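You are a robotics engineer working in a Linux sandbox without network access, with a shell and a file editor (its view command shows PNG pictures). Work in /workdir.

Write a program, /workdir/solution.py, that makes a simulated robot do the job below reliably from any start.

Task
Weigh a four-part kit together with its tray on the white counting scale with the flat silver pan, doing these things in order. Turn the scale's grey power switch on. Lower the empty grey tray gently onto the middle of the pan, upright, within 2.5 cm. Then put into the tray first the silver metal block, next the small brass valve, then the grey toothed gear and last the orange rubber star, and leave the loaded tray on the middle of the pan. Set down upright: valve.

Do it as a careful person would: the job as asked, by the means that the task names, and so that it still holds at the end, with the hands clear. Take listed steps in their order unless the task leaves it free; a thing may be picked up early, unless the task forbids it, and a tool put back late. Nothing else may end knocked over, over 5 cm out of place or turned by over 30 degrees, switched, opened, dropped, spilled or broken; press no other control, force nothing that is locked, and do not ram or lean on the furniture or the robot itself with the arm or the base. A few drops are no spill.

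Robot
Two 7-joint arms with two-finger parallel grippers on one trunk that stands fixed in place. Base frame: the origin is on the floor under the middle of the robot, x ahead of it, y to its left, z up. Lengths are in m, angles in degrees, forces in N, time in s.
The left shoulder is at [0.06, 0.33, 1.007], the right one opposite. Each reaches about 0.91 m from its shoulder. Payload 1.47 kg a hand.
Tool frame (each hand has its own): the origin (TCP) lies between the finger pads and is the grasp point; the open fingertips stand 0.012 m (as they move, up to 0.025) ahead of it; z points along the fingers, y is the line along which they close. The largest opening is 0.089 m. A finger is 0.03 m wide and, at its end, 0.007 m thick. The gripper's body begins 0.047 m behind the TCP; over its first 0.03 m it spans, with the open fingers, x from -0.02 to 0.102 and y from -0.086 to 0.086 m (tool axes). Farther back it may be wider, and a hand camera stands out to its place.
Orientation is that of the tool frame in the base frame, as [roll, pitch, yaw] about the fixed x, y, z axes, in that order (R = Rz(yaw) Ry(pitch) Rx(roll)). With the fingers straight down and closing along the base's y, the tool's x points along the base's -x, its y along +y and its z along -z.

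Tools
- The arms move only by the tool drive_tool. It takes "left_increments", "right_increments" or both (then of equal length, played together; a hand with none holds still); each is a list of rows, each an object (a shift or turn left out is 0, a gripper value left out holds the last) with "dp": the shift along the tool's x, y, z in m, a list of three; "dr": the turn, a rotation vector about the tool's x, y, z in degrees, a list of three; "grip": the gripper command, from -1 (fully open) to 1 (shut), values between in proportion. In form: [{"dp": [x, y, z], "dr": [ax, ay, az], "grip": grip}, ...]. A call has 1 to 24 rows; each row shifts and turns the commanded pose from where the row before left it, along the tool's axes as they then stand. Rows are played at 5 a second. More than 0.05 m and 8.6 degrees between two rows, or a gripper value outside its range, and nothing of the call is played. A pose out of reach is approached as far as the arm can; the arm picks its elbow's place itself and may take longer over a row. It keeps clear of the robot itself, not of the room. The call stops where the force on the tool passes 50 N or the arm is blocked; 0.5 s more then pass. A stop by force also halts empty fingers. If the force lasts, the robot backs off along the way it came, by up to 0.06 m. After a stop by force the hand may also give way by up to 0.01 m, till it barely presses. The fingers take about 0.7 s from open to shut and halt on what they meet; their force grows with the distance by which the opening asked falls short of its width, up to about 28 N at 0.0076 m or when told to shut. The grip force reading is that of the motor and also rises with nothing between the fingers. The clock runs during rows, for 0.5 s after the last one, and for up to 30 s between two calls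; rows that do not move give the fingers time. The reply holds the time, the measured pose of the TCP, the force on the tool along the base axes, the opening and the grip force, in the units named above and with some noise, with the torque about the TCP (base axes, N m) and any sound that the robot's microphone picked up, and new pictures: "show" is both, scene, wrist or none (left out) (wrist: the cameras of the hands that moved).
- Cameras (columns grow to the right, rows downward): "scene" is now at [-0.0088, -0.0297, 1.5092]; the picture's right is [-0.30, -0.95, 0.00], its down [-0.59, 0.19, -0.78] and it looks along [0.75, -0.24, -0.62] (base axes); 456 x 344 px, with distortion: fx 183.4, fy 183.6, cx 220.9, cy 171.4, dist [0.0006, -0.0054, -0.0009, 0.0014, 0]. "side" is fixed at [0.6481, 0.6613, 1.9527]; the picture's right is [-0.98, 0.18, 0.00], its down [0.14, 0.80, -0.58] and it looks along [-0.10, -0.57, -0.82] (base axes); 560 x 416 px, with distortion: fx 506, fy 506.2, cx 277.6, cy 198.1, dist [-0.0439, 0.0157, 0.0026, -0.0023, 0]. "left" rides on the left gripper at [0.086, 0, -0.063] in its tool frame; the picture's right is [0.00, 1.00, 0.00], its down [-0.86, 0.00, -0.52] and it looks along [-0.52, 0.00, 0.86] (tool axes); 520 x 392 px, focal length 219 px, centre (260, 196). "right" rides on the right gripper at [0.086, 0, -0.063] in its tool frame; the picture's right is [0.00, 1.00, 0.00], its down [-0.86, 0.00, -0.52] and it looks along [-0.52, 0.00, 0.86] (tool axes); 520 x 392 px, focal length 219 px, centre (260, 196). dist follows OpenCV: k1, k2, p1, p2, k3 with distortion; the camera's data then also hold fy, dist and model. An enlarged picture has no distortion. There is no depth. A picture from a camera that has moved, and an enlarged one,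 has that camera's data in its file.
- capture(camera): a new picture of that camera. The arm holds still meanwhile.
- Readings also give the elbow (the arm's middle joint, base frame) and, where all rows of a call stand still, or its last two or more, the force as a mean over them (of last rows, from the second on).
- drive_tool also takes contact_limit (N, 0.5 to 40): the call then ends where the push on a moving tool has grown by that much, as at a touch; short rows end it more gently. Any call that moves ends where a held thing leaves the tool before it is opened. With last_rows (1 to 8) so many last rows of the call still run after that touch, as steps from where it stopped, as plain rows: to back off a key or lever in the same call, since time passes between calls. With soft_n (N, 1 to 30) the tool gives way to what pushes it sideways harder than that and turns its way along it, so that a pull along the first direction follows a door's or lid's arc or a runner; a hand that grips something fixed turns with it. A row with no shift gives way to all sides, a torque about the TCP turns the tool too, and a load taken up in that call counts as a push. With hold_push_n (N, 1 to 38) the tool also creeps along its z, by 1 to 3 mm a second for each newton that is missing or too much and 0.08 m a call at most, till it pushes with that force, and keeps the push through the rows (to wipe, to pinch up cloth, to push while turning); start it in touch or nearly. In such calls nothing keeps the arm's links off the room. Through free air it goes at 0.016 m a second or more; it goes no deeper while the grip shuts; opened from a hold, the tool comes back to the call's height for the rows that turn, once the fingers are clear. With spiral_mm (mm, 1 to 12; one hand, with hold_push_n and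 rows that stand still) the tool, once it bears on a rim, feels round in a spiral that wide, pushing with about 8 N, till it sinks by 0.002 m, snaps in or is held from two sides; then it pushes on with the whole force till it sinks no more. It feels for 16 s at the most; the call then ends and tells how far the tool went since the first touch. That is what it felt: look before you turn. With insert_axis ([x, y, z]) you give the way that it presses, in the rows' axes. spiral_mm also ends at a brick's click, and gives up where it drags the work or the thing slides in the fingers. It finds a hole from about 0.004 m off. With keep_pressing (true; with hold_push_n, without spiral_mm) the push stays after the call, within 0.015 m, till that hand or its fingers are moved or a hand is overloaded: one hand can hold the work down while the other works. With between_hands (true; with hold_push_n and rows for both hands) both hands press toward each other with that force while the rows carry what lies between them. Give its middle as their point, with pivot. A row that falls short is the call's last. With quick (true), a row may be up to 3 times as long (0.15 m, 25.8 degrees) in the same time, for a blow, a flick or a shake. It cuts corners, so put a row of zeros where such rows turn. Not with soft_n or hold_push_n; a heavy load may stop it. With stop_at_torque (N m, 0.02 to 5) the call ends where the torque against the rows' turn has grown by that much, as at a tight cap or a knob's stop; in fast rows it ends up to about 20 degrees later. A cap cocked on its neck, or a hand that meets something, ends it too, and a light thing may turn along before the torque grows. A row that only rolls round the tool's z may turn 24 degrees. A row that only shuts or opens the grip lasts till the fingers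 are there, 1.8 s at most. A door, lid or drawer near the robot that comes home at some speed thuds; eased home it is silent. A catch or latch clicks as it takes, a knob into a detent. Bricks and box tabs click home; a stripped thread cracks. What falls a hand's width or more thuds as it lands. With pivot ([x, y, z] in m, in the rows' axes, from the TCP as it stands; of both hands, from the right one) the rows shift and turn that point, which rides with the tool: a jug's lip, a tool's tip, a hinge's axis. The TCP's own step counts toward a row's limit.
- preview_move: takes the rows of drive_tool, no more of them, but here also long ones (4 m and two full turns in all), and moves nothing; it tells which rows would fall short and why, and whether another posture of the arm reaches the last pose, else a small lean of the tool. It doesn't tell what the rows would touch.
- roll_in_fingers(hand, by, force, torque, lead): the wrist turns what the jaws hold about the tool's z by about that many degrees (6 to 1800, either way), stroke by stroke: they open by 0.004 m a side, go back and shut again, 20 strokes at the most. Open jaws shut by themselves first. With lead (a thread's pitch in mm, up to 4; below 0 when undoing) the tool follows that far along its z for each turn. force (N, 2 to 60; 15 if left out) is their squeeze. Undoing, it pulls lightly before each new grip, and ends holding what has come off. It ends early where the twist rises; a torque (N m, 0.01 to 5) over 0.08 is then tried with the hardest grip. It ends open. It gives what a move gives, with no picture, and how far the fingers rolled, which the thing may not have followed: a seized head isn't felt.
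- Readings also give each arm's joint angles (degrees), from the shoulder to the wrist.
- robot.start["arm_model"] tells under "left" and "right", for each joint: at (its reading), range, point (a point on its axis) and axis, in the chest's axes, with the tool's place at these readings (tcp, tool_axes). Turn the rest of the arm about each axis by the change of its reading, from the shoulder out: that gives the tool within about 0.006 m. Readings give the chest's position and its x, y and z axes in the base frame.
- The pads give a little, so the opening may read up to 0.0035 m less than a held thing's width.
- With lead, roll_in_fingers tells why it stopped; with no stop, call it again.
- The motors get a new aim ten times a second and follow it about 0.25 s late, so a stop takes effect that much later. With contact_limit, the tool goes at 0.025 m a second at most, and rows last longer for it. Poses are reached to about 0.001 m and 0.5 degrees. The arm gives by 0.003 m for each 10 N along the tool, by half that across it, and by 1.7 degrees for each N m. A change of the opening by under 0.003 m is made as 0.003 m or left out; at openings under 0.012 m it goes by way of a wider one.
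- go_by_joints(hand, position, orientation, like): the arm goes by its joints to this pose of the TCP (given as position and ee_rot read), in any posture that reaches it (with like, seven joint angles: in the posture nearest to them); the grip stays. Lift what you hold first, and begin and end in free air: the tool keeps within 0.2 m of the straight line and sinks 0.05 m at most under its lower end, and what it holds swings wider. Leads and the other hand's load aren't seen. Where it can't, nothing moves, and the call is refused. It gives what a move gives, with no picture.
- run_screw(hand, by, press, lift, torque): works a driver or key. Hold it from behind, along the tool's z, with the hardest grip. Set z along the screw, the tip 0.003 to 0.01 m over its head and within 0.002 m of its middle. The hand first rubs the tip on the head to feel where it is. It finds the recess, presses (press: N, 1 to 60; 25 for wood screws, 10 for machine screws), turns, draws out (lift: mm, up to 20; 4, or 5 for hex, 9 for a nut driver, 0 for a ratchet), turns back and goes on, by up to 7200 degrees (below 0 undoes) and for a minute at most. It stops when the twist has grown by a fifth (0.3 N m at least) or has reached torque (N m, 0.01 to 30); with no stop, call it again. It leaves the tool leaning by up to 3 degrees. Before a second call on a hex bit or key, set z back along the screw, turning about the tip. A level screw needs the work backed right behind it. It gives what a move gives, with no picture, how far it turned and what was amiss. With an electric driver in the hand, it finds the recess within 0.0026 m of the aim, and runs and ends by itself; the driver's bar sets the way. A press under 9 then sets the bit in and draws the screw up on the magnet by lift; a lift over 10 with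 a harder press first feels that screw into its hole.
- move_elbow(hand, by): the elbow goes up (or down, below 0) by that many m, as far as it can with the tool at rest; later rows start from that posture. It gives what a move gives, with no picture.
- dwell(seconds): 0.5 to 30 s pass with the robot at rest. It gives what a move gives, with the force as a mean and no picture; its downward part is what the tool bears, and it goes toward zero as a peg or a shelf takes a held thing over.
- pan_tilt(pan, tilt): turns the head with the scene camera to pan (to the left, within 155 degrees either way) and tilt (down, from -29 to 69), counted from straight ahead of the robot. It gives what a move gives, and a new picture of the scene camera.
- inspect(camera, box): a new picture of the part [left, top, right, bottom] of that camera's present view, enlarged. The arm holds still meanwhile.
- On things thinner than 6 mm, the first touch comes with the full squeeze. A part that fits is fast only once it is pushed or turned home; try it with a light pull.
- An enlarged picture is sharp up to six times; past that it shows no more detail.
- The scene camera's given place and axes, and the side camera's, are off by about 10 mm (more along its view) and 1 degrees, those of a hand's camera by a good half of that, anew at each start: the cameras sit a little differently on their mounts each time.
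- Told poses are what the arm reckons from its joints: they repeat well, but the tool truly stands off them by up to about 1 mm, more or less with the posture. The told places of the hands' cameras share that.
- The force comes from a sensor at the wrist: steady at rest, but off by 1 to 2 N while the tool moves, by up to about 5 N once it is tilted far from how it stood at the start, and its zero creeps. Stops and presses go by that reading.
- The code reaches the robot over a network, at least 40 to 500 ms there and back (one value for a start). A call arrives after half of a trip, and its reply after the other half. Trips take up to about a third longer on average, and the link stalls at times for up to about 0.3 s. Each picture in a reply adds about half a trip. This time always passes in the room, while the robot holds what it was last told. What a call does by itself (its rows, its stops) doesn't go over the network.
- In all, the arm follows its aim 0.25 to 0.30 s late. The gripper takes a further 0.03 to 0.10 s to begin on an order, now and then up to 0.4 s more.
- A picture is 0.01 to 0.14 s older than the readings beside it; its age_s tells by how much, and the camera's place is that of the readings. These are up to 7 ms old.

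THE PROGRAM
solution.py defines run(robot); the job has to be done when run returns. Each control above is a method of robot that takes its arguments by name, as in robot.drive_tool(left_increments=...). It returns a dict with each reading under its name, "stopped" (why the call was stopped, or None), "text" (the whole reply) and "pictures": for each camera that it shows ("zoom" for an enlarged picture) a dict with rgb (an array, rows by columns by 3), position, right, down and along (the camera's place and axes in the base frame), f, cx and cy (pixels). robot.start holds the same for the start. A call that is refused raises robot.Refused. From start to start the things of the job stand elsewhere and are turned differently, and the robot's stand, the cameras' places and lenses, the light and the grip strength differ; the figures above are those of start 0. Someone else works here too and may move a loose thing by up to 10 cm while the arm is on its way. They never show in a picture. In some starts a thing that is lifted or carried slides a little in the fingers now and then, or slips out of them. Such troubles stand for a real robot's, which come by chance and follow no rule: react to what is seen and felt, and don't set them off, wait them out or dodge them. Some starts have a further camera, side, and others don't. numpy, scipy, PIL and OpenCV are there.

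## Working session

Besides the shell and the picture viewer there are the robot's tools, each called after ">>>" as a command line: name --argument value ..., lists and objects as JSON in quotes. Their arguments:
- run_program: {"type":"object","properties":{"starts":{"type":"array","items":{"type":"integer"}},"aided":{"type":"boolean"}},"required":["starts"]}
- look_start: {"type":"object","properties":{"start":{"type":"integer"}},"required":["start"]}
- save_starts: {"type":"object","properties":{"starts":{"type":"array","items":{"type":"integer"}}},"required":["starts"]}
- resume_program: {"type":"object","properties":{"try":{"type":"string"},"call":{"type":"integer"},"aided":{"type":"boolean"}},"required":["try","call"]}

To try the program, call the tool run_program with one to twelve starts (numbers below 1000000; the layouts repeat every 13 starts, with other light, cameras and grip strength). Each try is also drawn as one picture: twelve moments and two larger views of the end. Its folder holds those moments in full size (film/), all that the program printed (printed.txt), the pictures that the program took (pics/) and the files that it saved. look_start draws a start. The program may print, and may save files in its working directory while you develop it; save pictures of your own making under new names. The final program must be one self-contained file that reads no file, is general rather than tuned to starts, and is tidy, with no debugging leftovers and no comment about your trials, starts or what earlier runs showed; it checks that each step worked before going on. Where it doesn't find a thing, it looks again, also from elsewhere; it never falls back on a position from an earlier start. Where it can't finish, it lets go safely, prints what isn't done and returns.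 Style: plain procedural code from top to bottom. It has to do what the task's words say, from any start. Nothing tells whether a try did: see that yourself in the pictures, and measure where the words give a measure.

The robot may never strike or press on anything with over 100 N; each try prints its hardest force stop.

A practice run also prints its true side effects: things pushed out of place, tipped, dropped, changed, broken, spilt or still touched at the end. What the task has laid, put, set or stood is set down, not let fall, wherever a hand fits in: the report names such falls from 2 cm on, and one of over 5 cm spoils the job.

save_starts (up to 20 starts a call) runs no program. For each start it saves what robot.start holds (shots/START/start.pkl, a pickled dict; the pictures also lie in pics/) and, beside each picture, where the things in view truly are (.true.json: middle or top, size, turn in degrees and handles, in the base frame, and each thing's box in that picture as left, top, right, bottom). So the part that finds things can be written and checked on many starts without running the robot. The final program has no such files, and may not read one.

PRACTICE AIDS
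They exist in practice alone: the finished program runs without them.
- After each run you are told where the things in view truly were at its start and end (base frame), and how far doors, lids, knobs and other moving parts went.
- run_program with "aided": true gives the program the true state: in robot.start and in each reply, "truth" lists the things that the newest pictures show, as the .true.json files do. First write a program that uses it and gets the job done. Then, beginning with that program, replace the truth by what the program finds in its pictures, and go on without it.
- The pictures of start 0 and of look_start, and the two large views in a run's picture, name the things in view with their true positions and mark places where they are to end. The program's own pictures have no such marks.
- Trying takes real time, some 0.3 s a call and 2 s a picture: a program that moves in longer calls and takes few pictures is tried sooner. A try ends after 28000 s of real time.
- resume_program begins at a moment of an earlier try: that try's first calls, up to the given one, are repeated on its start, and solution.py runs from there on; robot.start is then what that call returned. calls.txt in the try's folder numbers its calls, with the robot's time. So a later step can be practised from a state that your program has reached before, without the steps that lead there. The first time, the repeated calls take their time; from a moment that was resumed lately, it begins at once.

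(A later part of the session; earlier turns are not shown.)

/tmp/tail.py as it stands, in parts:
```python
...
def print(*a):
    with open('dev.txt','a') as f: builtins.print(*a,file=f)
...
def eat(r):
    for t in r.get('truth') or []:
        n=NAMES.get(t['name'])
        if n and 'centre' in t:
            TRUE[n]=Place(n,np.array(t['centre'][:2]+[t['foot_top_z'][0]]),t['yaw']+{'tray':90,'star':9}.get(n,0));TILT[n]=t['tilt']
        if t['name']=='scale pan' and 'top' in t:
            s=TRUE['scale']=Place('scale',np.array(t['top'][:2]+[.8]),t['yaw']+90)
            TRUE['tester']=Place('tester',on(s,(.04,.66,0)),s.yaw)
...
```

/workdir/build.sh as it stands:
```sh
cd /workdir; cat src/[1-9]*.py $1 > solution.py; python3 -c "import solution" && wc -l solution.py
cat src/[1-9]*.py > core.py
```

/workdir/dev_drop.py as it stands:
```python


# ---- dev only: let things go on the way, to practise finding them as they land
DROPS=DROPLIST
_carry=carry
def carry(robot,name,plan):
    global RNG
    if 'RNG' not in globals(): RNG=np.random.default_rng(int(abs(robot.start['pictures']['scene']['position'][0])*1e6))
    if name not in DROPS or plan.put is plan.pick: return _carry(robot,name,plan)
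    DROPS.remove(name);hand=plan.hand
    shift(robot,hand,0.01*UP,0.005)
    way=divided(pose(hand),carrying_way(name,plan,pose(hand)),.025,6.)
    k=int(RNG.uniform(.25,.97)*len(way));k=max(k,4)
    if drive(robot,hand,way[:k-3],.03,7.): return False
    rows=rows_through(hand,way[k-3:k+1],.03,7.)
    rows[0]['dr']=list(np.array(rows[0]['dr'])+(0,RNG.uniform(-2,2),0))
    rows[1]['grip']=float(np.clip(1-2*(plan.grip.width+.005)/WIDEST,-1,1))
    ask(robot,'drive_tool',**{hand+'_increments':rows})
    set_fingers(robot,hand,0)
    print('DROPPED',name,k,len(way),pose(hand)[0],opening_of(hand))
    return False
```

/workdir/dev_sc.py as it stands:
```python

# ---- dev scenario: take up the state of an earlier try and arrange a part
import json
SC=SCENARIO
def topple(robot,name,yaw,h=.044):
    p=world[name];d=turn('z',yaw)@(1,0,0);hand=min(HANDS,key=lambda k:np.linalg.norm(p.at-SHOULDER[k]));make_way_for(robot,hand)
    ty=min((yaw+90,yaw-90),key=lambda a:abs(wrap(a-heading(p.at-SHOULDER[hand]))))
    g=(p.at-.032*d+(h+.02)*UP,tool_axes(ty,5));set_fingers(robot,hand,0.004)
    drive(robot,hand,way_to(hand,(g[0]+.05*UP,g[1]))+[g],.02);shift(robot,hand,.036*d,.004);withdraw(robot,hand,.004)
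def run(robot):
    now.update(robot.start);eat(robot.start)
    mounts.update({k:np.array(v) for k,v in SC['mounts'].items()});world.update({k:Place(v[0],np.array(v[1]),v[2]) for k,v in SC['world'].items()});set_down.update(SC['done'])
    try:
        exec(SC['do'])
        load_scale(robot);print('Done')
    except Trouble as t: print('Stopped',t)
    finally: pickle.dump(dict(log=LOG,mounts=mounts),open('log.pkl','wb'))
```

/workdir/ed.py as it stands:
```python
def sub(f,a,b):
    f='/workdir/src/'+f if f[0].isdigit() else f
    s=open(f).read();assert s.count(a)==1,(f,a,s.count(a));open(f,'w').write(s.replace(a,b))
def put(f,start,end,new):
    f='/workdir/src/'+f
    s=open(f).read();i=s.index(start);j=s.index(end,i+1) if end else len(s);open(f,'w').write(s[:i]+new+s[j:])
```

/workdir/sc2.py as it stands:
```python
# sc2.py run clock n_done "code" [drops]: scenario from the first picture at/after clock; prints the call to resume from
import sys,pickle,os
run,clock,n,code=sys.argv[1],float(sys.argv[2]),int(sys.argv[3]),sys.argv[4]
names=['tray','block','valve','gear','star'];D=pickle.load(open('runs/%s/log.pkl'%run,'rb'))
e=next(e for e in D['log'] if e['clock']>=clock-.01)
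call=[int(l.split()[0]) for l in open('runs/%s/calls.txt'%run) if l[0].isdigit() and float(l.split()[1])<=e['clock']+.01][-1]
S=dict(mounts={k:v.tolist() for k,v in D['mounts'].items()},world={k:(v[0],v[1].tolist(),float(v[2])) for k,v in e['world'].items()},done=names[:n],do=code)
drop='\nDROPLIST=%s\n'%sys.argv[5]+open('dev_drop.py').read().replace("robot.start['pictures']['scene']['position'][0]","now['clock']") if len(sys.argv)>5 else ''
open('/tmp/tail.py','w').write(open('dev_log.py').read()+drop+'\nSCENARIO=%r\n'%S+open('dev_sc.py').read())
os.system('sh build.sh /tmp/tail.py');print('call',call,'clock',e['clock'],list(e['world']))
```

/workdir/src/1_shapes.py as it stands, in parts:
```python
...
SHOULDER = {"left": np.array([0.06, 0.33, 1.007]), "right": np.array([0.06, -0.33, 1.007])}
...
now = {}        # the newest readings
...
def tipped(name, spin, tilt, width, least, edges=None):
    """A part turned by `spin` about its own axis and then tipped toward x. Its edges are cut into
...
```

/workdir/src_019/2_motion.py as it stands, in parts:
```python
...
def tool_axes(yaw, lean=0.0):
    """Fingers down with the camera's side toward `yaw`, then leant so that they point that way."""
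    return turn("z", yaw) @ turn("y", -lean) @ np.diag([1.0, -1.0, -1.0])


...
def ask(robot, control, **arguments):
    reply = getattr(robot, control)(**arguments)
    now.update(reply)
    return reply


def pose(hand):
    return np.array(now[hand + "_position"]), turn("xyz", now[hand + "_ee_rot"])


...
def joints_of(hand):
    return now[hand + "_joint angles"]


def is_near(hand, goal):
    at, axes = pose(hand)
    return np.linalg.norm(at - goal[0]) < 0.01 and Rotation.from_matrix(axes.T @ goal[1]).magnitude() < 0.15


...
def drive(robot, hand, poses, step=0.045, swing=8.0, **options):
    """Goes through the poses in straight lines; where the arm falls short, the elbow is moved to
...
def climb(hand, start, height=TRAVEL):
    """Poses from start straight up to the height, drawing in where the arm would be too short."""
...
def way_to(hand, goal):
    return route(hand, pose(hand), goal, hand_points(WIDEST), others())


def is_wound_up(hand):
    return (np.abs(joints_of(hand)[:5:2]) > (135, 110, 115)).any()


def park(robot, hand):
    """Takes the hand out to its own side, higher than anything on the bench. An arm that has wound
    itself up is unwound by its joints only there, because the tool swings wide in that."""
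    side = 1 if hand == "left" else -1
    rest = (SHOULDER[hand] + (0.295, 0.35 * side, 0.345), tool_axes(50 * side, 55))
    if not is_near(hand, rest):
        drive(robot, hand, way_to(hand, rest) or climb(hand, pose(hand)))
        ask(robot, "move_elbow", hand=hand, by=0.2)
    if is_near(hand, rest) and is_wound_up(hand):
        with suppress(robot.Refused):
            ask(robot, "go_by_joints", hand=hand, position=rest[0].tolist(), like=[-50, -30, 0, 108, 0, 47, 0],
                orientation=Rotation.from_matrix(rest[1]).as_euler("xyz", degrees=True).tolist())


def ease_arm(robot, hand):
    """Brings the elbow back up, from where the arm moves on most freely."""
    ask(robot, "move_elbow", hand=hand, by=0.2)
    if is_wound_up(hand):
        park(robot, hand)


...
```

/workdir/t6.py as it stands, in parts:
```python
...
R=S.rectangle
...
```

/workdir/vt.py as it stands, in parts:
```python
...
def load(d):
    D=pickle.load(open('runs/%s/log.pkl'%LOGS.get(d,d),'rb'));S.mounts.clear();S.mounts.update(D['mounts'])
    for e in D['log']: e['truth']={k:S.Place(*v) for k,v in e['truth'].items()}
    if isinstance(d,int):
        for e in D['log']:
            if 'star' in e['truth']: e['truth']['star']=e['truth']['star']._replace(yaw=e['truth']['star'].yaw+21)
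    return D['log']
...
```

View /workdir/runs/021_start31/film.png

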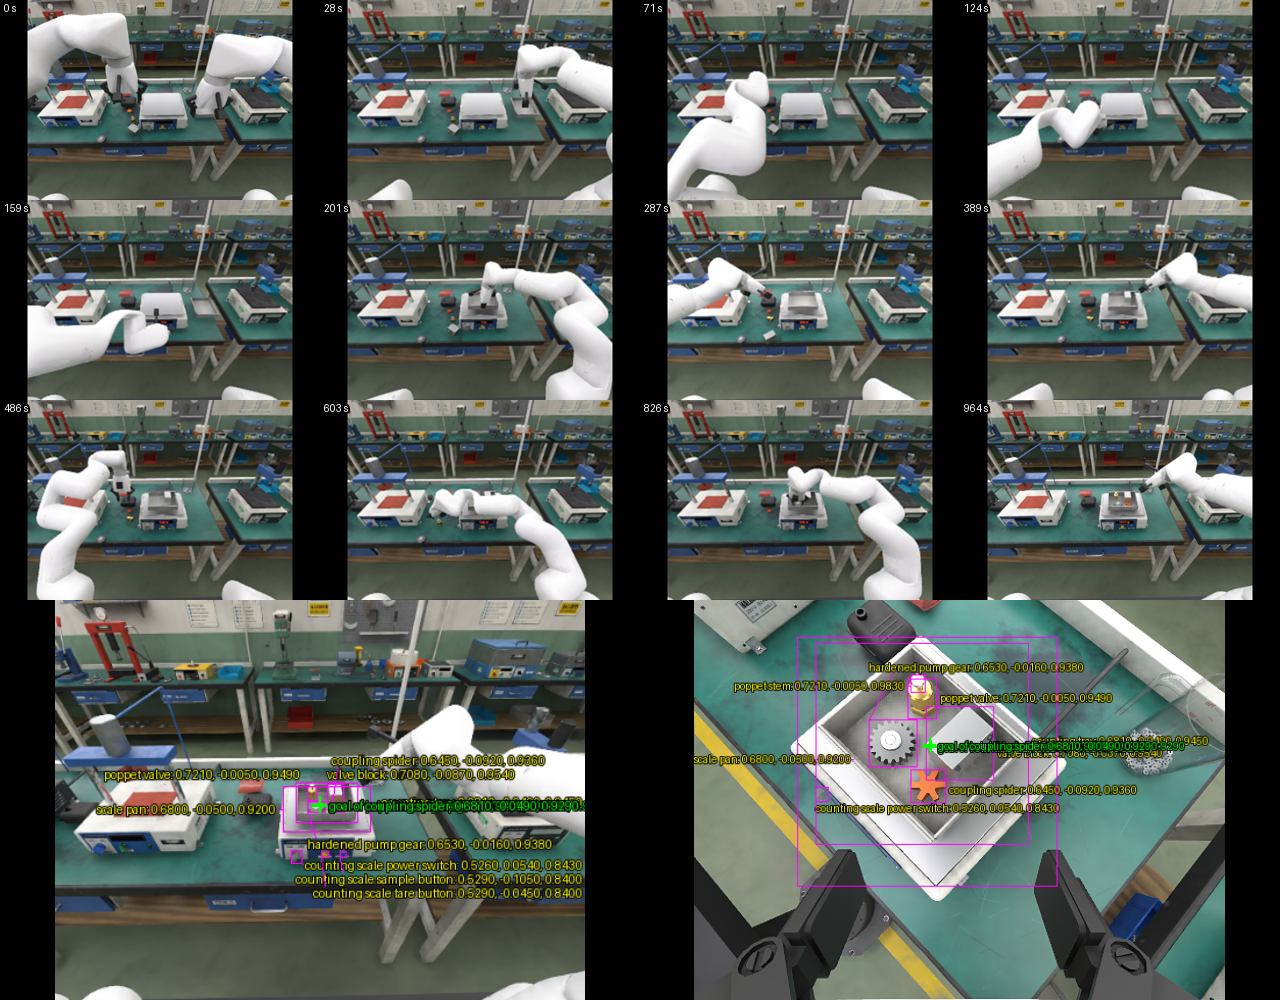

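```bash
cd /workdir
awk '$1>485 && $1<575' runs/021_start31/joints.txt | cut -c1-110; grep -n -E "^[0-9]+ 54[01]" runs/021_start31/calls.txt; python - <<'E'
import pickle
s=pickle.load(open('/workdir/shots/0/start.pkl','rb'))
for j in s['arm_model']['left']['joints'] if 'joints' in s['arm_model']['left'] else s['arm_model']['left']: print(j)
E
```

```text
486.0 l d [0.617 0.202 1.022] [180  15  -2] [ 20  37 -15  55  11 104   6] [0.27 0.27 1.21] 0.0565 0.1 [0.6, 0.
489.9 l d [0.637 0.203 0.908] [180  22  61] [ 21  35 -22  80  33  80  52] [0.26 0.27 1.22] 0.0565 0.1 [0.4, 0.
491.0 l m [0.637 0.203 0.908] [180  22  61] [ 21  35 -22  80  33  80  52] [0.26 0.27 1.22] 0.0565 0.1 [0.3, 0.
494.3 l d [0.638 0.204 0.907] [180  22  61] [ 20  36 -22  80  33  80  52] [0.26 0.27 1.22] 0.0565 0.0 [0.4, 0.
498.6 l d [0.637 0.203 0.832] [180  22  61] [ 20  40 -20  85  35  71  49] [0.28 0.27 1.2 ] 0.0565 0.1 [0.4, 0.
500.6 l d [0.639 0.204 0.837] [-180   22   61] [ 20  40 -20  84  35  72  49] [0.28 0.27 1.2 ] 0.0315 28.4 [-0.
502.4 l d [0.638 0.203 0.842] [-180   22   61] [ 20  40 -20  84  34  73  50] [0.28 0.27 1.2 ] 0.0315 27.3 [0.3
507.7 l d [0.592 0.237 1.021] [179 -32  25] [ 39  -5 -23 122 -33  41  62] [0.09 0.33 1.3 ] 0.0315 28.1 [0.8, 0
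511.6 l d [0.564 0.259 0.912] [-179  -68    0] [  46   -3  -36  146 -161   33  166] [0.1  0.33 1.3 ] 0.0313 28
515.5 l d [0.562 0.26  0.851] [179 -68   1] [  27    8  -15  147 -165   44  176] [0.15 0.3  1.29] 0.0313 27.5 
518.1 l d [0.564 0.26  0.838] [-179  -68    0] [  22   11  -10  146 -165   45  175] [0.16 0.3  1.28] 0.0313 28
519.5 l d [0.564 0.26  0.838] [-179  -68    0] [  22   11  -10  146 -165   45  175] [0.16 0.3  1.28] 0.042 0.0
521.6 l d [0.564 0.26  0.884] [-180  -68    0] [  22    2  -11  146 -163   38  171] [0.12 0.32 1.3 ] 0.042 0.2
523.7 l d [0.564 0.259 1.019] [-179  -68    0] [  17  -15  -10  140 -148   15  149] [0.04 0.35 1.3 ] 0.042 0.0
525.3 l d [0.564 0.259 1.019] [-179  -68    0] [  17  -15  -10  140 -148   15  149] [0.04 0.35 1.3 ] 0.0884 0.
526.5 l m [0.564 0.259 1.019] [-179  -68    0] [  17  -15  -10  140 -148   15  149] [0.04 0.35 1.3 ] 0.0884 0.
531.6 l d [0.357 0.681 1.352] [180 -55  50] [-163  -12   88   54 -151  -73  166] [0.13 0.36 1.29] 0.0884 0.0 [
532.8 l m [0.357 0.681 1.352] [180 -55  50] [-163  -12   88   54 -151  -73  166] [0.13 0.36 1.29] 0.0884 0.0 [
541.3 l g [0.356 0.68  1.352] [-180  -55   50] [  67  -22  -68   58  126  -79 -154] [0.07 0.44 1.29] 0.0884 0.
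542.6 l d [0.355 0.68  1.352] [-180  -55   50] [  67  -22  -68   58  126  -79 -154] [0.07 0.44 1.29] 0.0884 0.
547.9 l d [0.52  0.268 1.   ] [-180  -20   -8] [ 127  -30  -94  102  137  -61 -144] [0.19 0.42 1.26] 0.0884 0.
550.2 l m [0.521 0.268 1.001] [-180  -20   -8] [ 152  -12 -137   98  167  -53 -169] [0.16 0.34 1.28] 0.0884 0.
555.6 l d [0.355 0.68  1.352] [-180  -55   50] [  65  -22  -67   59  126  -78 -153] [0.06 0.43 1.29] 0.0884 0.
557.1 l m [0.355 0.68  1.352] [180 -55  50] [  64  -22  -67   59  128  -78 -154] [0.06 0.43 1.29] 0.0884 0.0 [
558.3 l g [0.356 0.68  1.352] [180 -55  50] [  66  -23  -66   59  125  -79 -153] [0.07 0.44 1.29] 0.0884 0.0 [
563.6 l d [0.522 0.272 1.027] [-180    0  112] [ 166  -34 -142   67  160  -86  -47] [0.26 0.34 1.23] 0.0884 0.
565.2 l m [0.522 0.272 1.027] [-180    0  112] [ 166  -34 -142   67  160  -86  -47] [0.26 0.34 1.23] 0.0884 0.
569.7 l d [0.358 0.671 1.348] [180 -54  52] [ 115    0 -161   56  175  -69 -175] [0.1  0.37 1.3 ] 0.0884 0.0 [
570.9 l m [0.358 0.671 1.348] [180 -54  52] [ 114    0 -161   56  175  -69 -175] [0.1  0.37 1.3 ] 0.0884 0.1 [
573.7 l g [0.355 0.68  1.352] [180 -55  50] [  65  -22  -68   58  128  -78 -154] [0.07 0.43 1.29] 0.0884 0.1 [
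235:235 541.3 s go_by_joints
at
range
point
axis
slides
tcp
tool_axes
```

```bash
cd /workdir; python - <<'E'
from ed import *
put('2_motion.py','def is_wound_up(','def ease_arm(','''def is_wound_up(hand):
    joints = joints_of(hand)
    return joints[5] < -40 or (np.abs(joints[:5:2]) > (135, 110, 115)).any()


def park(robot, hand):
    """Takes the hand out to its own side, higher than anything on the bench. An arm that has wound
    itself up is unwound by its joints only there, with its wrist straight, so that the tool swings little."""
    side = 1 if hand == "left" else -1
    rest = (SHOULDER[hand] + (0.295, 0.35 * side, 0.345), tool_axes(50 * side, 55))
    if not is_near(hand, rest):
        drive(robot, hand, way_to(hand, rest) or climb(hand, pose(hand)))
        ask(robot, "move_elbow", hand=hand, by=0.2)
    if is_near(hand, rest) and is_wound_up(hand):
        at = rest[0] + (0.03, 0.035 * side, 0.14)
        drive(robot, hand, [(at, tool_axes(50 * side, 89))])
        with suppress(robot.Refused):
            ask(robot, "go_by_joints", hand=hand, position=at.tolist(), orientation=[180, -89, 50 * side],
                like=[-50, -30, 0, 108, 0, 13, 0])
        drive(robot, hand, [rest])


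''')
E
python sc2.py 021_start31 548 2 "park(robot,'left');print(joints_of('left'));raise Trouble('end')"; grep -E "^23[3-9] |^24[0-3] " runs/021_start31/calls.txt
```

```text
1381 solution.py
call 245 clock 563.6 ['scale', 'tester', 'tray', 'silencer', 'gear', 'star', 'block', 'valve']
233 531.6 s drive_tool
234 532.8 s move_elbow
235 541.3 s go_by_joints
236 542.6 s drive_tool
237 543.0 s preview_move
238 547.9 s drive_tool
239 548.2 s capture
240 550.2 s move_elbow
241 555.6 s drive_tool
242 557.1 s move_elbow
243 558.3 s go_by_joints
```

>>> resume_program --try "021_start31" --call 234 --aided true

```text
start 31: the program ran to its end; ended at 545 s after 3 calls; force stops 0; side effects: plain block tipped; picture: runs/022_start31/film.png
truly, at the start (base frame, m): counting scale power switch middle [0.526, 0.053, 0.843], turned to 0.0 degrees (shut 0.0, open 90.0); counting tray middle [0.742, -0.388, 0.82], turned -90.0 degrees; scale pan top [0.68, -0.05, 0.926], turned -90.0 degrees; valve block middle [0.524, 0.148, 0.822], turned -127.0 degrees; counting tray top [0.742, -0.388, 0.804], turned -90.0 degrees; poppet valve middle [0.61, 0.165, 0.82], turned -53.0 degrees; hardened pump gear middle [0.465, 0.355, 0.809], turned -14.0 degrees; coupling spider middle [0.719, 0.21, 0.807], turned -109.0 degrees; counting scale sample button middle [0.529, -0.105, 0.84], slid to -0.0 (shut 0.0, open 0.004); counting scale tare button middle [0.529, -0.045, 0.84], slid to -0.0 (shut 0.0, open 0.004); poppet stem middle [0.61, 0.165, 0.854], slid to -0.0 (shut 0.0, open 0.008); scale pan middle [0.68, -0.05, 0.921], slid to -0.0 (shut 0.0, open 0.005)
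truly, at the end (base frame, m): counting scale power switch middle [0.526, 0.054, 0.843], turned to 90.0 degrees (shut 0.0, open 90.0); counting tray middle [0.681, -0.049, 0.946], turned 0.0 degrees; scale pan top [0.68, -0.05, 0.926], turned -90.0 degrees; valve block middle [0.708, -0.087, 0.955], turned 0.0 degrees; counting tray top [0.681, -0.049, 0.93], turned 0.0 degrees; poppet valve middle [0.586, 0.26, 0.82], turned -118.0 degrees; hardened pump gear middle [0.465, 0.355, 0.809], turned -14.0 degrees; coupling spider middle [0.719, 0.21, 0.807], turned -109.0 degrees; length gauge probe middle [0.7, -0.77, 1.099], slid to 0.0 (shut 0.0, open 0.08)
truly, parts that move: counting scale power switch turns from 0 (shut) to 90 (open) degrees: 0 at the start, 0 to 90 on the way, 90 at the end; counting scale sample button slides from 0 (shut) to 4 (open) mm: -0 at the start, -0 to -0 on the way, -0 at the end; counting scale tare button slides from 0 (shut) to 4 (open) mm: -0 at the start, -0 to -0 on the way, -0 at the end; poppet stem slides from 0 (shut) to 8 (open) mm: -0 at the start, -0 to -0 on the way, -0 at the end; scale pan slides from 0 (shut) to 5 (open) mm: -0 at the start, -0 to 0.3 on the way, 0.3 at the end; coils drawer slides from 0 (shut) to 359 (open) mm: 0 at the start, 0 to 0 on the way, 0 at the end; length gauge probe slides from 0 (shut) to 80 (open) mm: 0 at the start, 0 to 0 on the way, 0 at the end; air decay tester sealing pad slides from 0 (shut) to 80 (open) mm: 0 at the start, 0 to 0 on the way, 0 at the end
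```

```bash
cd /workdir; cat runs/022_start31/dev.txt; cut -c1-110 runs/022_start31/joints.txt
```

```text
   ARM 542.2 go_by_joints l [  52  -22  -54   64  107  -51 -142] [0.3849, 0.7152, 1.4914]
[68.4, -23.6, -66.9, 57.6, 123.6, -80.6, -153.0]
Stopped end
535.0 l d [0.385 0.715 1.493] [-180  -89   50] [-136  -13   56   60 -132  -44  153] [0.12 0.34 1.3 ] 0.0884 0.
542.2 l g [0.385 0.715 1.491] [177 -89  53] [  52  -22  -54   64  107  -51 -142] [0.05 0.42 1.29] 0.0884 0.0 [
544.5 l d [0.354 0.68  1.353] [180 -55  50] [  68  -24  -67   58  124  -81 -153] [0.07 0.44 1.28] 0.0884 0.0 [
```

```bash
cd /workdir; cat > fk.py <<'E'
import pickle,numpy as np
from scipy.spatial.transform import Rotation as R
s=pickle.load(open('/workdir/shots/0/start.pkl','rb'));M=s['arm_model']
def fk(q,h='left',full=False):
    m=M[h];T=np.eye(3);t=np.zeros(3);P=[]
    for a,q0,p,ax in zip(q,m['at'],np.array(m['point']),np.array(m['axis'])):
        P.append(T@p+t+(0,0,1.007));r=R.from_rotvec(ax/np.linalg.norm(ax)*np.radians(a-q0)).as_matrix();t=t+T@(p-r@p);T=T@r
    out=T@np.array(m['tcp'])+t+(0,0,1.007),T@np.array(m['tool_axes']).T
    return (*out,np.array(P)) if full else out
if __name__=='__main__':
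    print(M['left']['range']);np.set_printoptions(precision=3,suppress=True)
    for q in([52,-22,-54,64,107,-51,-142],[-50,-30,0,108,0,47,0],[0,0,0,0,0,0,0],[0,0,0,90,0,0,0]):
        p,A,P=fk(q,full=True);print(q,p,A[:,2],'\n',P)
    for a,b in(([67,-22,-68,58,126,-79,-154],[-50,-30,0,108,0,47,0]),([52,-22,-54,64,107,-51,-142],[-50,-30,0,108,0,13,0])):
        print(np.array([fk(q)[0] for q in np.linspace(a,b,7)]))
E
python fk.py
```

```text
[[-175.0, 175.0], [-116.0, 118.0], [-175.0, 175.0], [-3.0, 181.0], [-175.0, 175.0], [-95.0, 178.0], [-175.0, 175.0]]
[52, -22, -54, 64, 107, -51, -142] [0.378 0.724 1.491] [ 0.632  0.775 -0.012] 
 [[ 0.06   0.33   1.007]
 [ 0.06   0.33   1.007]
 [-0.008  0.416  1.279]
 [ 0.043  0.42   1.29 ]
 [ 0.259  0.504  1.554]
 [ 0.259  0.504  1.554]
 [ 0.284  0.608  1.493]]
[-50, -30, 0, 108, 0, 47, 0] [0.358 0.685 1.355] [ 0.527  0.627 -0.574] 
 [[ 0.06   0.33   1.007]
 [ 0.06   0.33   1.007]
 [-0.034  0.218  1.261]
 [-0.005  0.253  1.287]
 [ 0.2    0.497  1.434]
 [ 0.2    0.497  1.434]
 [ 0.279  0.591  1.441]]
[0, 0, 0, 0, 0, 0, 0] [-0.041  0.33   1.889] [0. 0. 1.] 
 [[ 0.06   0.33   1.007]
 [ 0.06   0.33   1.007]
 [ 0.06   0.33   1.3  ]
 [ 0.112  0.33   1.3  ]
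 [ 0.035  0.33   1.643]
 [ 0.035  0.33   1.643]
 [-0.041  0.33   1.74 ]]
[0, 0, 0, 90, 0, 0, 0] [0.702 0.33  1.453] [ 1. -0. -0.] 
 [[0.06  0.33  1.007]
 [0.06  0.33  1.007]
 [0.06  0.33  1.3  ]
 [0.112 0.33  1.3  ]
 [0.455 0.33  1.377]
 [0.455 0.33  1.377]
 [0.552 0.33  1.453]]
[[0.358 0.677 1.354]
 [0.311 0.774 1.45 ]
 [0.27  0.789 1.565]
 [0.279 0.736 1.641]
 [0.338 0.673 1.628]
 [0.389 0.655 1.517]
 [0.358 0.685 1.355]]
[[0.378 0.724 1.491]
 [0.315 0.756 1.562]
 [0.275 0.742 1.625]
 [0.271 0.703 1.662]
 [0.301 0.668 1.655]
 [0.341 0.66  1.6  ]
 [0.36  0.687 1.506]]
```

```bash
cd /workdir; python - <<'E'
from fk import *
np.set_printoptions(precision=3,suppress=True)
def dev(a,b):
    P=np.array([fk(q)[0] for q in np.linspace(a,b,21)]);d=P[-1]-P[0];t=np.clip((P-P[0])@d/(d@d),0,1)
    return np.linalg.norm(P-P[0]-t[:,None]*d,axis=1).max().round(3),np.linalg.norm(P-np.linspace(P[0],P[-1],21),axis=1).max().round(3),(min(P[0,2],P[-1,2])-P[:,2].min()).round(3)
S=[[67,-22,-68,58,126,-79,-154],[-163,-12,88,54,-151,-73,166],[115,0,-161,56,175,-69,-175],[52,-22,-54,64,107,-51,-142],[-136,-13,56,60,-132,-44,153],[98,34,-161,108,24,51,-16],[-126,66,151,109,-83,95,46]]
for g in ([-50,-30,0,108,0,13,0],[-50,-30,0,108,0,0,0],[-50,-30,0,108,0,-20,0],[-50,-30,0,90,0,0,0],[-50,-20,0,80,0,10,0],[-50,-20,0,70,0,10,0],[-50,-20,0,70,0,30,0]):
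    p,A=fk(g);print(g,p,R.from_matrix(A).as_euler('xyz',degrees=True).round(0),A[:,2],[dev(a,g) for a in S])
E
```

```text
[-50, -30, 0, 108, 0, 13, 0] [0.36  0.687 1.506] [-180.  -89.   50.] [ 0.643  0.766 -0.018] [(np.float64(0.209), np.float64(0.261), np.float64(0.0)), (np.float64(0.234), np.float64(0.261), np.float64(0.0)), (np.float64(0.295), np.float64(0.295), np.float64(0.026)), (np.float64(0.18), np.float64(0.191), np.float64(0.0)), (np.float64(0.167), np.float64(0.174), np.float64(0.0)), (np.float64(0.286), np.float64(0.346), np.float64(0.234)), (np.float64(0.404), np.float64(0.478), np.float64(0.323))]
[-50, -30, 0, 108, 0, 0, 0] [0.345 0.67  1.559] [  -0.  -78. -130.] [0.629 0.749 0.208] [(np.float64(0.199), np.float64(0.253), np.float64(0.0)), (np.float64(0.248), np.float64(0.263), np.float64(0.0)), (np.float64(0.312), np.float64(0.314), np.float64(0.032)), (np.float64(0.15), np.float64(0.181), np.float64(0.0)), (np.float64(0.154), np.float64(0.173), np.float64(0.0)), (np.float64(0.277), np.float64(0.361), np.float64(0.212)), (np.float64(0.408), np.float64(0.503), np.float64(0.31))]
[-50, -30, 0, 108, 0, -20, 0] [0.309 0.626 1.629] [  -0.  -58. -130.] [0.545 0.65  0.53 ] [(np.float64(0.222), np.float64(0.252), np.float64(0.0)), (np.float64(0.271), np.float64(0.275), np.float64(0.0)), (np.float64(0.335), np.float64(0.344), np.float64(0.042)), (np.float64(0.149), np.float64(0.18), np.float64(0.0)), (np.float64(0.177), np.float64(0.185), np.float64(0.0)), (np.float64(0.263), np.float64(0.381), np.float64(0.179)), (np.float64(0.414), np.float64(0.536), np.float64(0.287))]
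[-50, -30, 0, 90, 0, 0, 0] [0.274 0.585 1.714] [  -0.  -60. -130.] [0.557 0.663 0.5  ] [(np.float64(0.233), np.float64(0.267), np.float64(0.0)), (np.float64(0.273), np.float64(0.282), np.float64(0.0)), (np.float64(0.334), np.float64(0.34), np.float64(0.012)), (np.float64(0.153), np.float64(0.193), np.float64(0.0)), (np.float64(0.171), np.float64(0.188), np.float64(0.0)), (np.float64(0.233), np.float64(0.391), np.float64(0.139)), (np.float64(0.367), np.float64(0.526), np.float64(0.244))]
[-50, -20, 0, 80, 0, 10, 0] [0.325 0.646 1.694] [  -0.  -70. -130.] [0.604 0.72  0.342] [(np.float64(0.195), np.float64(0.262), np.float64(0.0)), (np.float64(0.232), np.float64(0.26), np.float64(0.0)), (np.float64(0.278), np.float64(0.279), np.float64(0.0)), (np.float64(0.118), np.float64(0.194), np.float64(0.0)), (np.float64(0.131), np.float64(0.174), np.float64(0.0)), (np.float64(0.218), np.float64(0.342), np.float64(0.114)), (np.float64(0.352), np.float64(0.496), np.float64(0.236))]
[-50, -20, 0, 70, 0, 10, 0] [0.277 0.588 1.769] [  -0.  -60. -130.] [0.557 0.663 0.5  ] [(np.float64(0.214), np.float64(0.268), np.float64(0.0)), (np.float64(0.245), np.float64(0.267), np.float64(0.0)), (np.float64(0.289), np.float64(0.289), np.float64(0.0)), (np.float64(0.134), np.float64(0.198), np.float64(0.0)), (np.float64(0.145), np.float64(0.18), np.float64(0.0)), (np.float64(0.202), np.float64(0.358), np.float64(0.079)), (np.float64(0.33), np.float64(0.508), np.float64(0.205))]
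[-50, -20, 0, 70, 0, 30, 0] [0.312 0.63  1.697] [  -0.  -80. -130.] [0.633 0.754 0.174] [(np.float64(0.187), np.float64(0.281), np.float64(0.0)), (np.float64(0.221), np.float64(0.27), np.float64(0.0)), (np.float64(0.262), np.float64(0.268), np.float64(0.0)), (np.float64(0.115), np.float64(0.213), np.float64(0.0)), (np.float64(0.12), np.float64(0.188), np.float64(0.0)), (np.float64(0.204), np.float64(0.335), np.float64(0.108)), (np.float64(0.323), np.float64(0.472), np.float64(0.227))]
```

```bash
cd /workdir; for f in runs/01[5-9]*/joints.txt runs/020*/joints.txt; do python - $f <<'E'
import sys,re
prev={}
for l in open(sys.argv[1]):
    t,h,k=l.split()[:3];g=re.findall(r'\[[^\]]*\]',l)
    if k=='g': print(sys.argv[1][5:17],h,prev[h],'->',t,g[2])
    prev[h]=(t,g[2])
E
done | head -30
```

```text
017_start1/j r ('52.3', '[  98   34 -161  108   24   51  -16]') -> 57.2 [-50 -31   0 110   0  47   0]
017_start1/j l ('183.2', '[-169   42  149  106  -49   62   31]') -> 187.8 [-50 -31   0 109   0  47   0]
017_start4/j r ('54.8', '[  96   35 -160  108   27   51  -18]') -> 60.0 [-50 -31   0 109   0  47   0]
017_start4/j r ('80.9', '[-173   40  150  106  -45   60   29]') -> 86.2 [-51 -31   1 109   0  47   0]
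017_start7/j l ('187.4', '[-170   42  149  106  -48   61   31]') -> 192.1 [-50 -31   0 109   0  47   0]
017_start7/j l ('289.7', '[-174   40  150  106  -45   59   29]') -> 294.2 [-50 -31   0 109   0  47   0]
020_start33/ l ('158.6', '[-170   41  149  106  -47   61   30]') -> 163.0 [-50 -31   0 109   0  47   0]
020_start33/ l ('232.8', '[-168   42  149  106  -49   62   31]') -> 238.5 [-51 -31   0 109   1  47   0]
```

```bash
cd /workdir; python - <<'E'
from ed import *
put('2_motion.py','def park(','def ease_arm(','''def pose_at(hand, joints):
    """The tool's pose at these joint angles, by the robot's model of its arm."""
    model = now["arm_model"][hand]
    at, axes = np.array(model["tcp"]), np.transpose(model["tool_axes"])
    for k in range(6, -1, -1):
        spin = Rotation.from_rotvec((joints[k] - model["at"][k]) * np.array(model["axis"][k]), degrees=True)
        at, axes = model["point"][k] + spin.apply(at - model["point"][k]), spin.as_matrix() @ axes
    return at + now["chest position"], axes


def park(robot, hand):
    """Takes the hand out to its own side, higher than anything on the bench. An arm that has wound
    itself up is unwound by its joints only there, because the tool swings wide in that."""
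    rest = pose_at(hand, AT_REST)
    if not is_near(hand, rest):
        drive(robot, hand, way_to(hand, rest) or climb(hand, pose(hand)))
        ask(robot, "move_elbow", hand=hand, by=0.2)
    if is_near(hand, rest):
        for share in (1, 0.5, 1):
            like = joints_of(hand) + share * (AT_REST - joints_of(hand))
            at, axes = pose_at(hand, like)
            if (is_wound_up(hand) or not is_near(hand, rest)) and at[2] >= rest[0][2] - 0.01:
                with suppress(robot.Refused):
                    ask(robot, "go_by_joints", hand=hand, position=at.tolist(), like=like.tolist(),
                        orientation=Rotation.from_matrix(axes).as_euler("xyz", degrees=True).tolist())


''')
sub('1_shapes.py','''UP = np''','''AT_REST = np.array([-50, -30, 0, 108, 0, 47, 0])    # the joint angles of a parked arm
UP = np''')
sub('dev_sc.py','''    now.update(robot.start);eat(robot.start)''','''    now.update(SC['arm']);now.update(robot.start);eat(robot.start)''')
sub('sc2.py','''done=names[:n],do=code)''','''done=names[:n],do=code,arm={k:v for k,v in pickle.load(open('shots/0/start.pkl','rb')).items() if k in('arm_model','chest position')})''')
E
python sc2.py 021_start31 548 2 "park(robot,'left');print(joints_of('left'));raise Trouble('end')"; python - <<'E'
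import core as S,pickle,numpy as np
for k in (0,3,7):
    s=pickle.load(open('/workdir/shots/%d/start.pkl'%k,'rb'));S.now.update(s)
    for h in S.HANDS: print(S.pose_at(h,S.joints_of(h))[0].round(3),S.pose(h)[0],S.pose_at(h,S.AT_REST)[0].round(3),S.pose_at(h,S.AT_REST)[1][:,2].round(2),s['chest position'])
E
```

```text
1392 solution.py
call 245 clock 563.6 ['scale', 'tester', 'tray', 'silencer', 'gear', 'star', 'block', 'valve']
[0.375 0.112 1.122] [0.3753 0.1113 1.1214] [0.358 0.685 1.355] [ 0.53  0.63 -0.57] [-0.0001, 0.0002, 1.007]
[ 0.307 -0.243  1.153] [ 0.3075 -0.243   1.1527] [ 0.358 -0.685  1.355] [ 0.53 -0.63 -0.57] [-0.0001, 0.0002, 1.007]
[ 0.319 -0.02   1.182] [ 0.3194 -0.0194  1.182 ] [0.358 0.685 1.355] [ 0.53  0.63 -0.57] [0.0001, 0.0001, 1.0069]
[ 0.351 -0.407  1.107] [ 0.3509 -0.407   1.1075] [ 0.358 -0.685  1.355] [ 0.53 -0.63 -0.57] [0.0001, 0.0001, 1.0069]
[ 0.319 -0.03   1.177] [ 0.3192 -0.0296  1.1771] [0.358 0.685 1.355] [ 0.53  0.63 -0.57] [-0.0001, 0.0001, 1.007]
[ 0.389 -0.415  1.189] [ 0.3894 -0.4149  1.189 ] [ 0.358 -0.685  1.355] [ 0.53 -0.63 -0.57] [-0.0001, 0.0001, 1.007]
```

>>> resume_program --try "021_start31" --call 234 --aided true

```text
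start 31: the program ran to its end; ended at 539 s after 3 calls; force stops 0; side effects: plain block tipped; picture: runs/023_start31/film.png
truly, at the start (base frame, m): counting scale power switch middle [0.526, 0.053, 0.843], turned to 0.0 degrees (shut 0.0, open 90.0); counting tray middle [0.742, -0.388, 0.82], turned -90.0 degrees; scale pan top [0.68, -0.05, 0.926], turned -90.0 degrees; valve block middle [0.524, 0.148, 0.822], turned -127.0 degrees; counting tray top [0.742, -0.388, 0.804], turned -90.0 degrees; poppet valve middle [0.61, 0.165, 0.82], turned -53.0 degrees; hardened pump gear middle [0.465, 0.355, 0.809], turned -14.0 degrees; coupling spider middle [0.719, 0.21, 0.807], turned -109.0 degrees; counting scale sample button middle [0.529, -0.105, 0.84], slid to -0.0 (shut 0.0, open 0.004); counting scale tare button middle [0.529, -0.045, 0.84], slid to -0.0 (shut 0.0, open 0.004); poppet stem middle [0.61, 0.165, 0.854], slid to -0.0 (shut 0.0, open 0.008); scale pan middle [0.68, -0.05, 0.921], slid to -0.0 (shut 0.0, open 0.005)
truly, at the end (base frame, m): counting scale power switch middle [0.526, 0.054, 0.843], turned to 90.0 degrees (shut 0.0, open 90.0); counting tray middle [0.681, -0.049, 0.946], turned 0.0 degrees; scale pan top [0.68, -0.05, 0.926], turned -90.0 degrees; valve block middle [0.708, -0.087, 0.955], turned 0.0 degrees; counting tray top [0.681, -0.049, 0.93], turned 0.0 degrees; poppet valve middle [0.586, 0.26, 0.82], turned -118.0 degrees; hardened pump gear middle [0.465, 0.355, 0.809], turned -14.0 degrees; coupling spider middle [0.719, 0.21, 0.807], turned -109.0 degrees; length gauge probe middle [0.7, -0.77, 1.099], slid to 0.0 (shut 0.0, open 0.08)
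truly, parts that move: counting scale power switch turns from 0 (shut) to 90 (open) degrees: 0 at the start, 0 to 90 on the way, 90 at the end; counting scale sample button slides from 0 (shut) to 4 (open) mm: -0 at the start, -0 to -0 on the way, -0 at the end; counting scale tare button slides from 0 (shut) to 4 (open) mm: -0 at the start, -0 to -0 on the way, -0 at the end; poppet stem slides from 0 (shut) to 8 (open) mm: -0 at the start, -0 to -0 on the way, -0 at the end; scale pan slides from 0 (shut) to 5 (open) mm: -0 at the start, -0 to -0 on the way, -0 at the end; length gauge probe slides from 0 (shut) to 80 (open) mm: 0 at the start, 0 to 0 on the way, 0 at the end
```

```bash
cd /workdir; cat runs/023_start31/dev.txt; cut -c1-110 runs/023_start31/joints.txt
```

```text
   ARM 535.9 go_by_joints l [-106  -21   44   82  -74  -13   81] [0.5009, 0.6127, 1.5855]
   ARM 538.5 go_by_joints l [-50 -30   0 108   0  47   0] [0.358, 0.6846, 1.3546]
[-49.9, -30.1, 0.0, 108.1, -0.1, 47.0, 0.1]
Stopped end
535.9 l g [0.501 0.613 1.586] [ -30  -64 -103] [-106  -21   44   82  -74  -13   81] [0.11 0.27 1.29] 0.0884 0.
538.5 l g [0.358 0.685 1.355] [180 -55  50] [-50 -30   0 108   0  47   0] [-0.    0.25  1.29] 0.0884 0.1 [0.9,
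```

```bash
cd /workdir; python sc2.py 020_start37 579 3 "search(robot,'gear',np.array([.544,-.405,.926]))"
```

```text
1392 solution.py
call 298 clock 579.7 ['scale', 'tester', 'silencer', 'star', 'tray', 'block', 'valve']
```

>>> resume_program --try "020_start37" --call 298 --aided true

```text
start 37: the program ran to its end; ended at 800 s after 111 calls; force stops 0; side effects: hard gear tipped; plain block was dropped, not set down; hard gear was dropped, not set down; poppet was dropped, not set down; picture: runs/024_start37/film.png
truly, at the start (base frame, m): counting scale power switch middle [0.444, -0.37, 0.843], turned to 0.0 degrees (shut 0.0, open 90.0); counting tray middle [0.381, -0.791, 0.82], turned -135.0 degrees; scale pan top [0.481, -0.552, 0.926], turned -135.0 degrees; valve block middle [0.682, -0.144, 0.822], turned -115.0 degrees; counting tray top [0.381, -0.791, 0.804], turned -135.0 degrees; poppet valve middle [0.503, -0.313, 0.82], turned 58.0 degrees; hardened pump gear middle [0.784, -0.019, 0.809], turned 135.0 degrees; coupling spider middle [0.626, -0.352, 0.807], turned 96.0 degrees; scale pan middle [0.481, -0.552, 0.921], slid to -0.0 (shut 0.0, open 0.005); counting scale tare button middle [0.377, -0.441, 0.84], slid to -0.0 (shut 0.0, open 0.004); counting scale sample button middle [0.335, -0.484, 0.84], slid to -0.0 (shut 0.0, open 0.004); poppet stem middle [0.503, -0.313, 0.854], slid to -0.0 (shut 0.0, open 0.008)
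truly, at the end (base frame, m): counting scale power switch middle [0.445, -0.369, 0.843], turned to 90.0 degrees (shut 0.0, open 90.0); counting tray middle [0.48, -0.551, 0.946], turned -45.0 degrees; scale pan top [0.481, -0.552, 0.926], turned -135.0 degrees; valve block middle [0.472, -0.6, 0.952], turned 135.0 degrees; counting tray top [0.48, -0.551, 0.93], turned -45.0 degrees; poppet valve middle [0.544, -0.548, 0.95], turned -47.0 degrees; hardened pump gear middle [0.63, -0.261, 0.809], turned -133.0 degrees; coupling spider middle [0.63, -0.355, 0.807], turned 92.0 degrees; silencer middle [0.779, -0.398, 0.827], turned 45.0 degrees; coils drawer middle [0.589, -0.377, 0.659], slid to 0.0 (shut 0.0, open 0.359); poppet stem middle [0.544, -0.548, 0.984], slid to -0.0 (shut 0.0, open 0.008); counting scale tare button middle [0.377, -0.441, 0.84], slid to -0.0 (shut 0.0, open 0.004); scale pan middle [0.481, -0.552, 0.921], slid to 0.0004 (shut 0.0, open 0.005); counting scale sample button middle [0.335, -0.484, 0.84], slid to -0.0 (shut 0.0, open 0.004); air decay tester test button middle [0.901, 0.025, 0.841], slid to -0.0 (shut 0.0, open 0.004); shop rag middle [0.919, -0.529, 0.805], its own corners [[0.916, -0.602, 0.801], [0.921, -0.599, 0.802], [0.925, -0.597, 0.803], [0.913, -0.591, 0.806]], 28% lying open
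truly, parts that move: counting scale power switch turns from 0 (shut) to 90 (open) degrees: 0 at the start, 0 to 90 on the way, 90 at the end; scale pan slides from 0 (shut) to 5 (open) mm: -0 at the start, -0 to 0.4 on the way, 0.4 at the end; counting scale tare button slides from 0 (shut) to 4 (open) mm: -0 at the start, -0 to -0 on the way, -0 at the end; counting scale sample button slides from 0 (shut) to 4 (open) mm: -0 at the start, -0 to -0 on the way, -0 at the end; poppet stem slides from 0 (shut) to 8 (open) mm: -0 at the start, -0 to -0 on the way, -0 at the end; length gauge power switch turns from 0 (shut) to 90 (open) degrees: 0 at the start, 0 to 0 on the way, 0 at the end; length gauge probe slides from 0 (shut) to 80 (open) mm: 0 at the start, 0 to 0 on the way, 0 at the end; coils drawer slides from 0 (shut) to 359 (open) mm: 0 at the start, 0 to 0 on the way, 0 at the end
```

```bash
cd /workdir; grep -v -E "see [0-9.]+ tray|mounts" runs/024_start37/dev.txt| cut -c1-150 | uniq | head -70
```

```text
   see 600.6 star 3 1.34  -0,0,0/-0 0s
   see 600.6 gear 3 0.49 0.32 0.47 0.32 0.52 0.29 0.47 0.30 0.71 0.69 NOT FOUND 5s
   see 600.6 gear 3 0.38 0.40 0.49 0.64 0.37 0.42 0.50 0.65 1.23 1.31 0.82 0.98 leaning gear 1 1,3,2/-4 TILT 160 57s
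600.6 gear right cost 2.6 open 0.083 lean -8 twist -65 8 [-0.1   0.31  0.  ] 29.9s
   see 637.2 gear 1 0.70 0.48 0.38 0.16 0.18 0.08 0.12 0.05 0.00 NOT FOUND 2s
   see 668.3 star 3 1.37  -1,-0,0/1 0s
   see 668.3 gear 3 0.47 0.92 0.40 0.29 0.42 0.27 0.48 0.24 0.46 0.22 NOT FOUND 4s
   see 668.3 gear 3 1.44 1.46 1.15 0.95 leaning gear 1 1,1,2/18 TILT 160 16s
668.3 gear right cost 8.2 open 0.083 lean 24 twist -43 8 [-0.1   0.31  0.  ] 22.9s
   see 695.1 gear 1 1.53 leaning gear 1 -3,2,2/-24 TILT 160 1s
695.1 gear right cost 2.2 open 0.083 lean 0 twist -85 8 [-0.1   0.31  0.  ] 3.4s
   see 703.0 gear 1 0.73 0.48 0.50 0.23 0.18 0.10 0.14 0.17 0.07 NOT FOUND 2s
   near 711.0 leaning gear 1 0.33 3mm
   grip True 0.058 27.6 put z 0.8266
   stop 729.4 r  the force on the tool changed  [0.6275, -0.2614, 0.8267] [0.6, -0.3, -1.9] 0.058
   see 757.6 gear 3 1.82 leaning gear 1 -0,1,0/-2 TILT 180 4s
   see 757.6 star 3 2.10  -1,-0,0/-0 0s
757.6 gear right cost 2.5 open 0.083 lean 0 twist 38 8 [-0.1   0.31  0.  ] 4.1s
   see 771.1 gear 1 1.22 leaning gear 1 -0,-1,0/157 TILT 180 1s
771.1 gear right cost 1.8 open 0.083 lean 0 twist 17 8 [-0.1   0.31  0.  ] 2.0s
   see 778.0 gear 1 1.31 leaning gear 1 -4,-1,0/-42 TILT 180 1s
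778.0 gear right cost 1.8 open 0.083 lean 0 twist -2 8 [-0.1   0.31  0.  ] 2.4s
   see 784.9 gear 1 1.41 leaning gear 1 -1,-1,0/137 TILT 180 1s
784.9 gear right cost 1.7 open 0.083 lean 0 twist -2 8 [-0.1   0.31  0.  ] 1.8s
   see 790.1 gear 1 1.33 leaning gear 1 -5,-0,0/-42 TILT 180 1s
790.1 gear right cost 1.7 open 0.083 lean 0 twist -2 8 [-0.1   0.31  0.  ] 1.8s
   see 795.1 gear 1 1.43 leaning gear 1 -1,-1,0/137 TILT 180 1s
795.1 gear right cost 1.7 open 0.083 lean 0 twist -3 8 [-0.1   0.31  0.  ] 1.8s
   see 800.0 gear 1 1.37 leaning gear 1 -5,-1,0/-42 TILT 180 1s
Stopped the hand does not get over the gear
```

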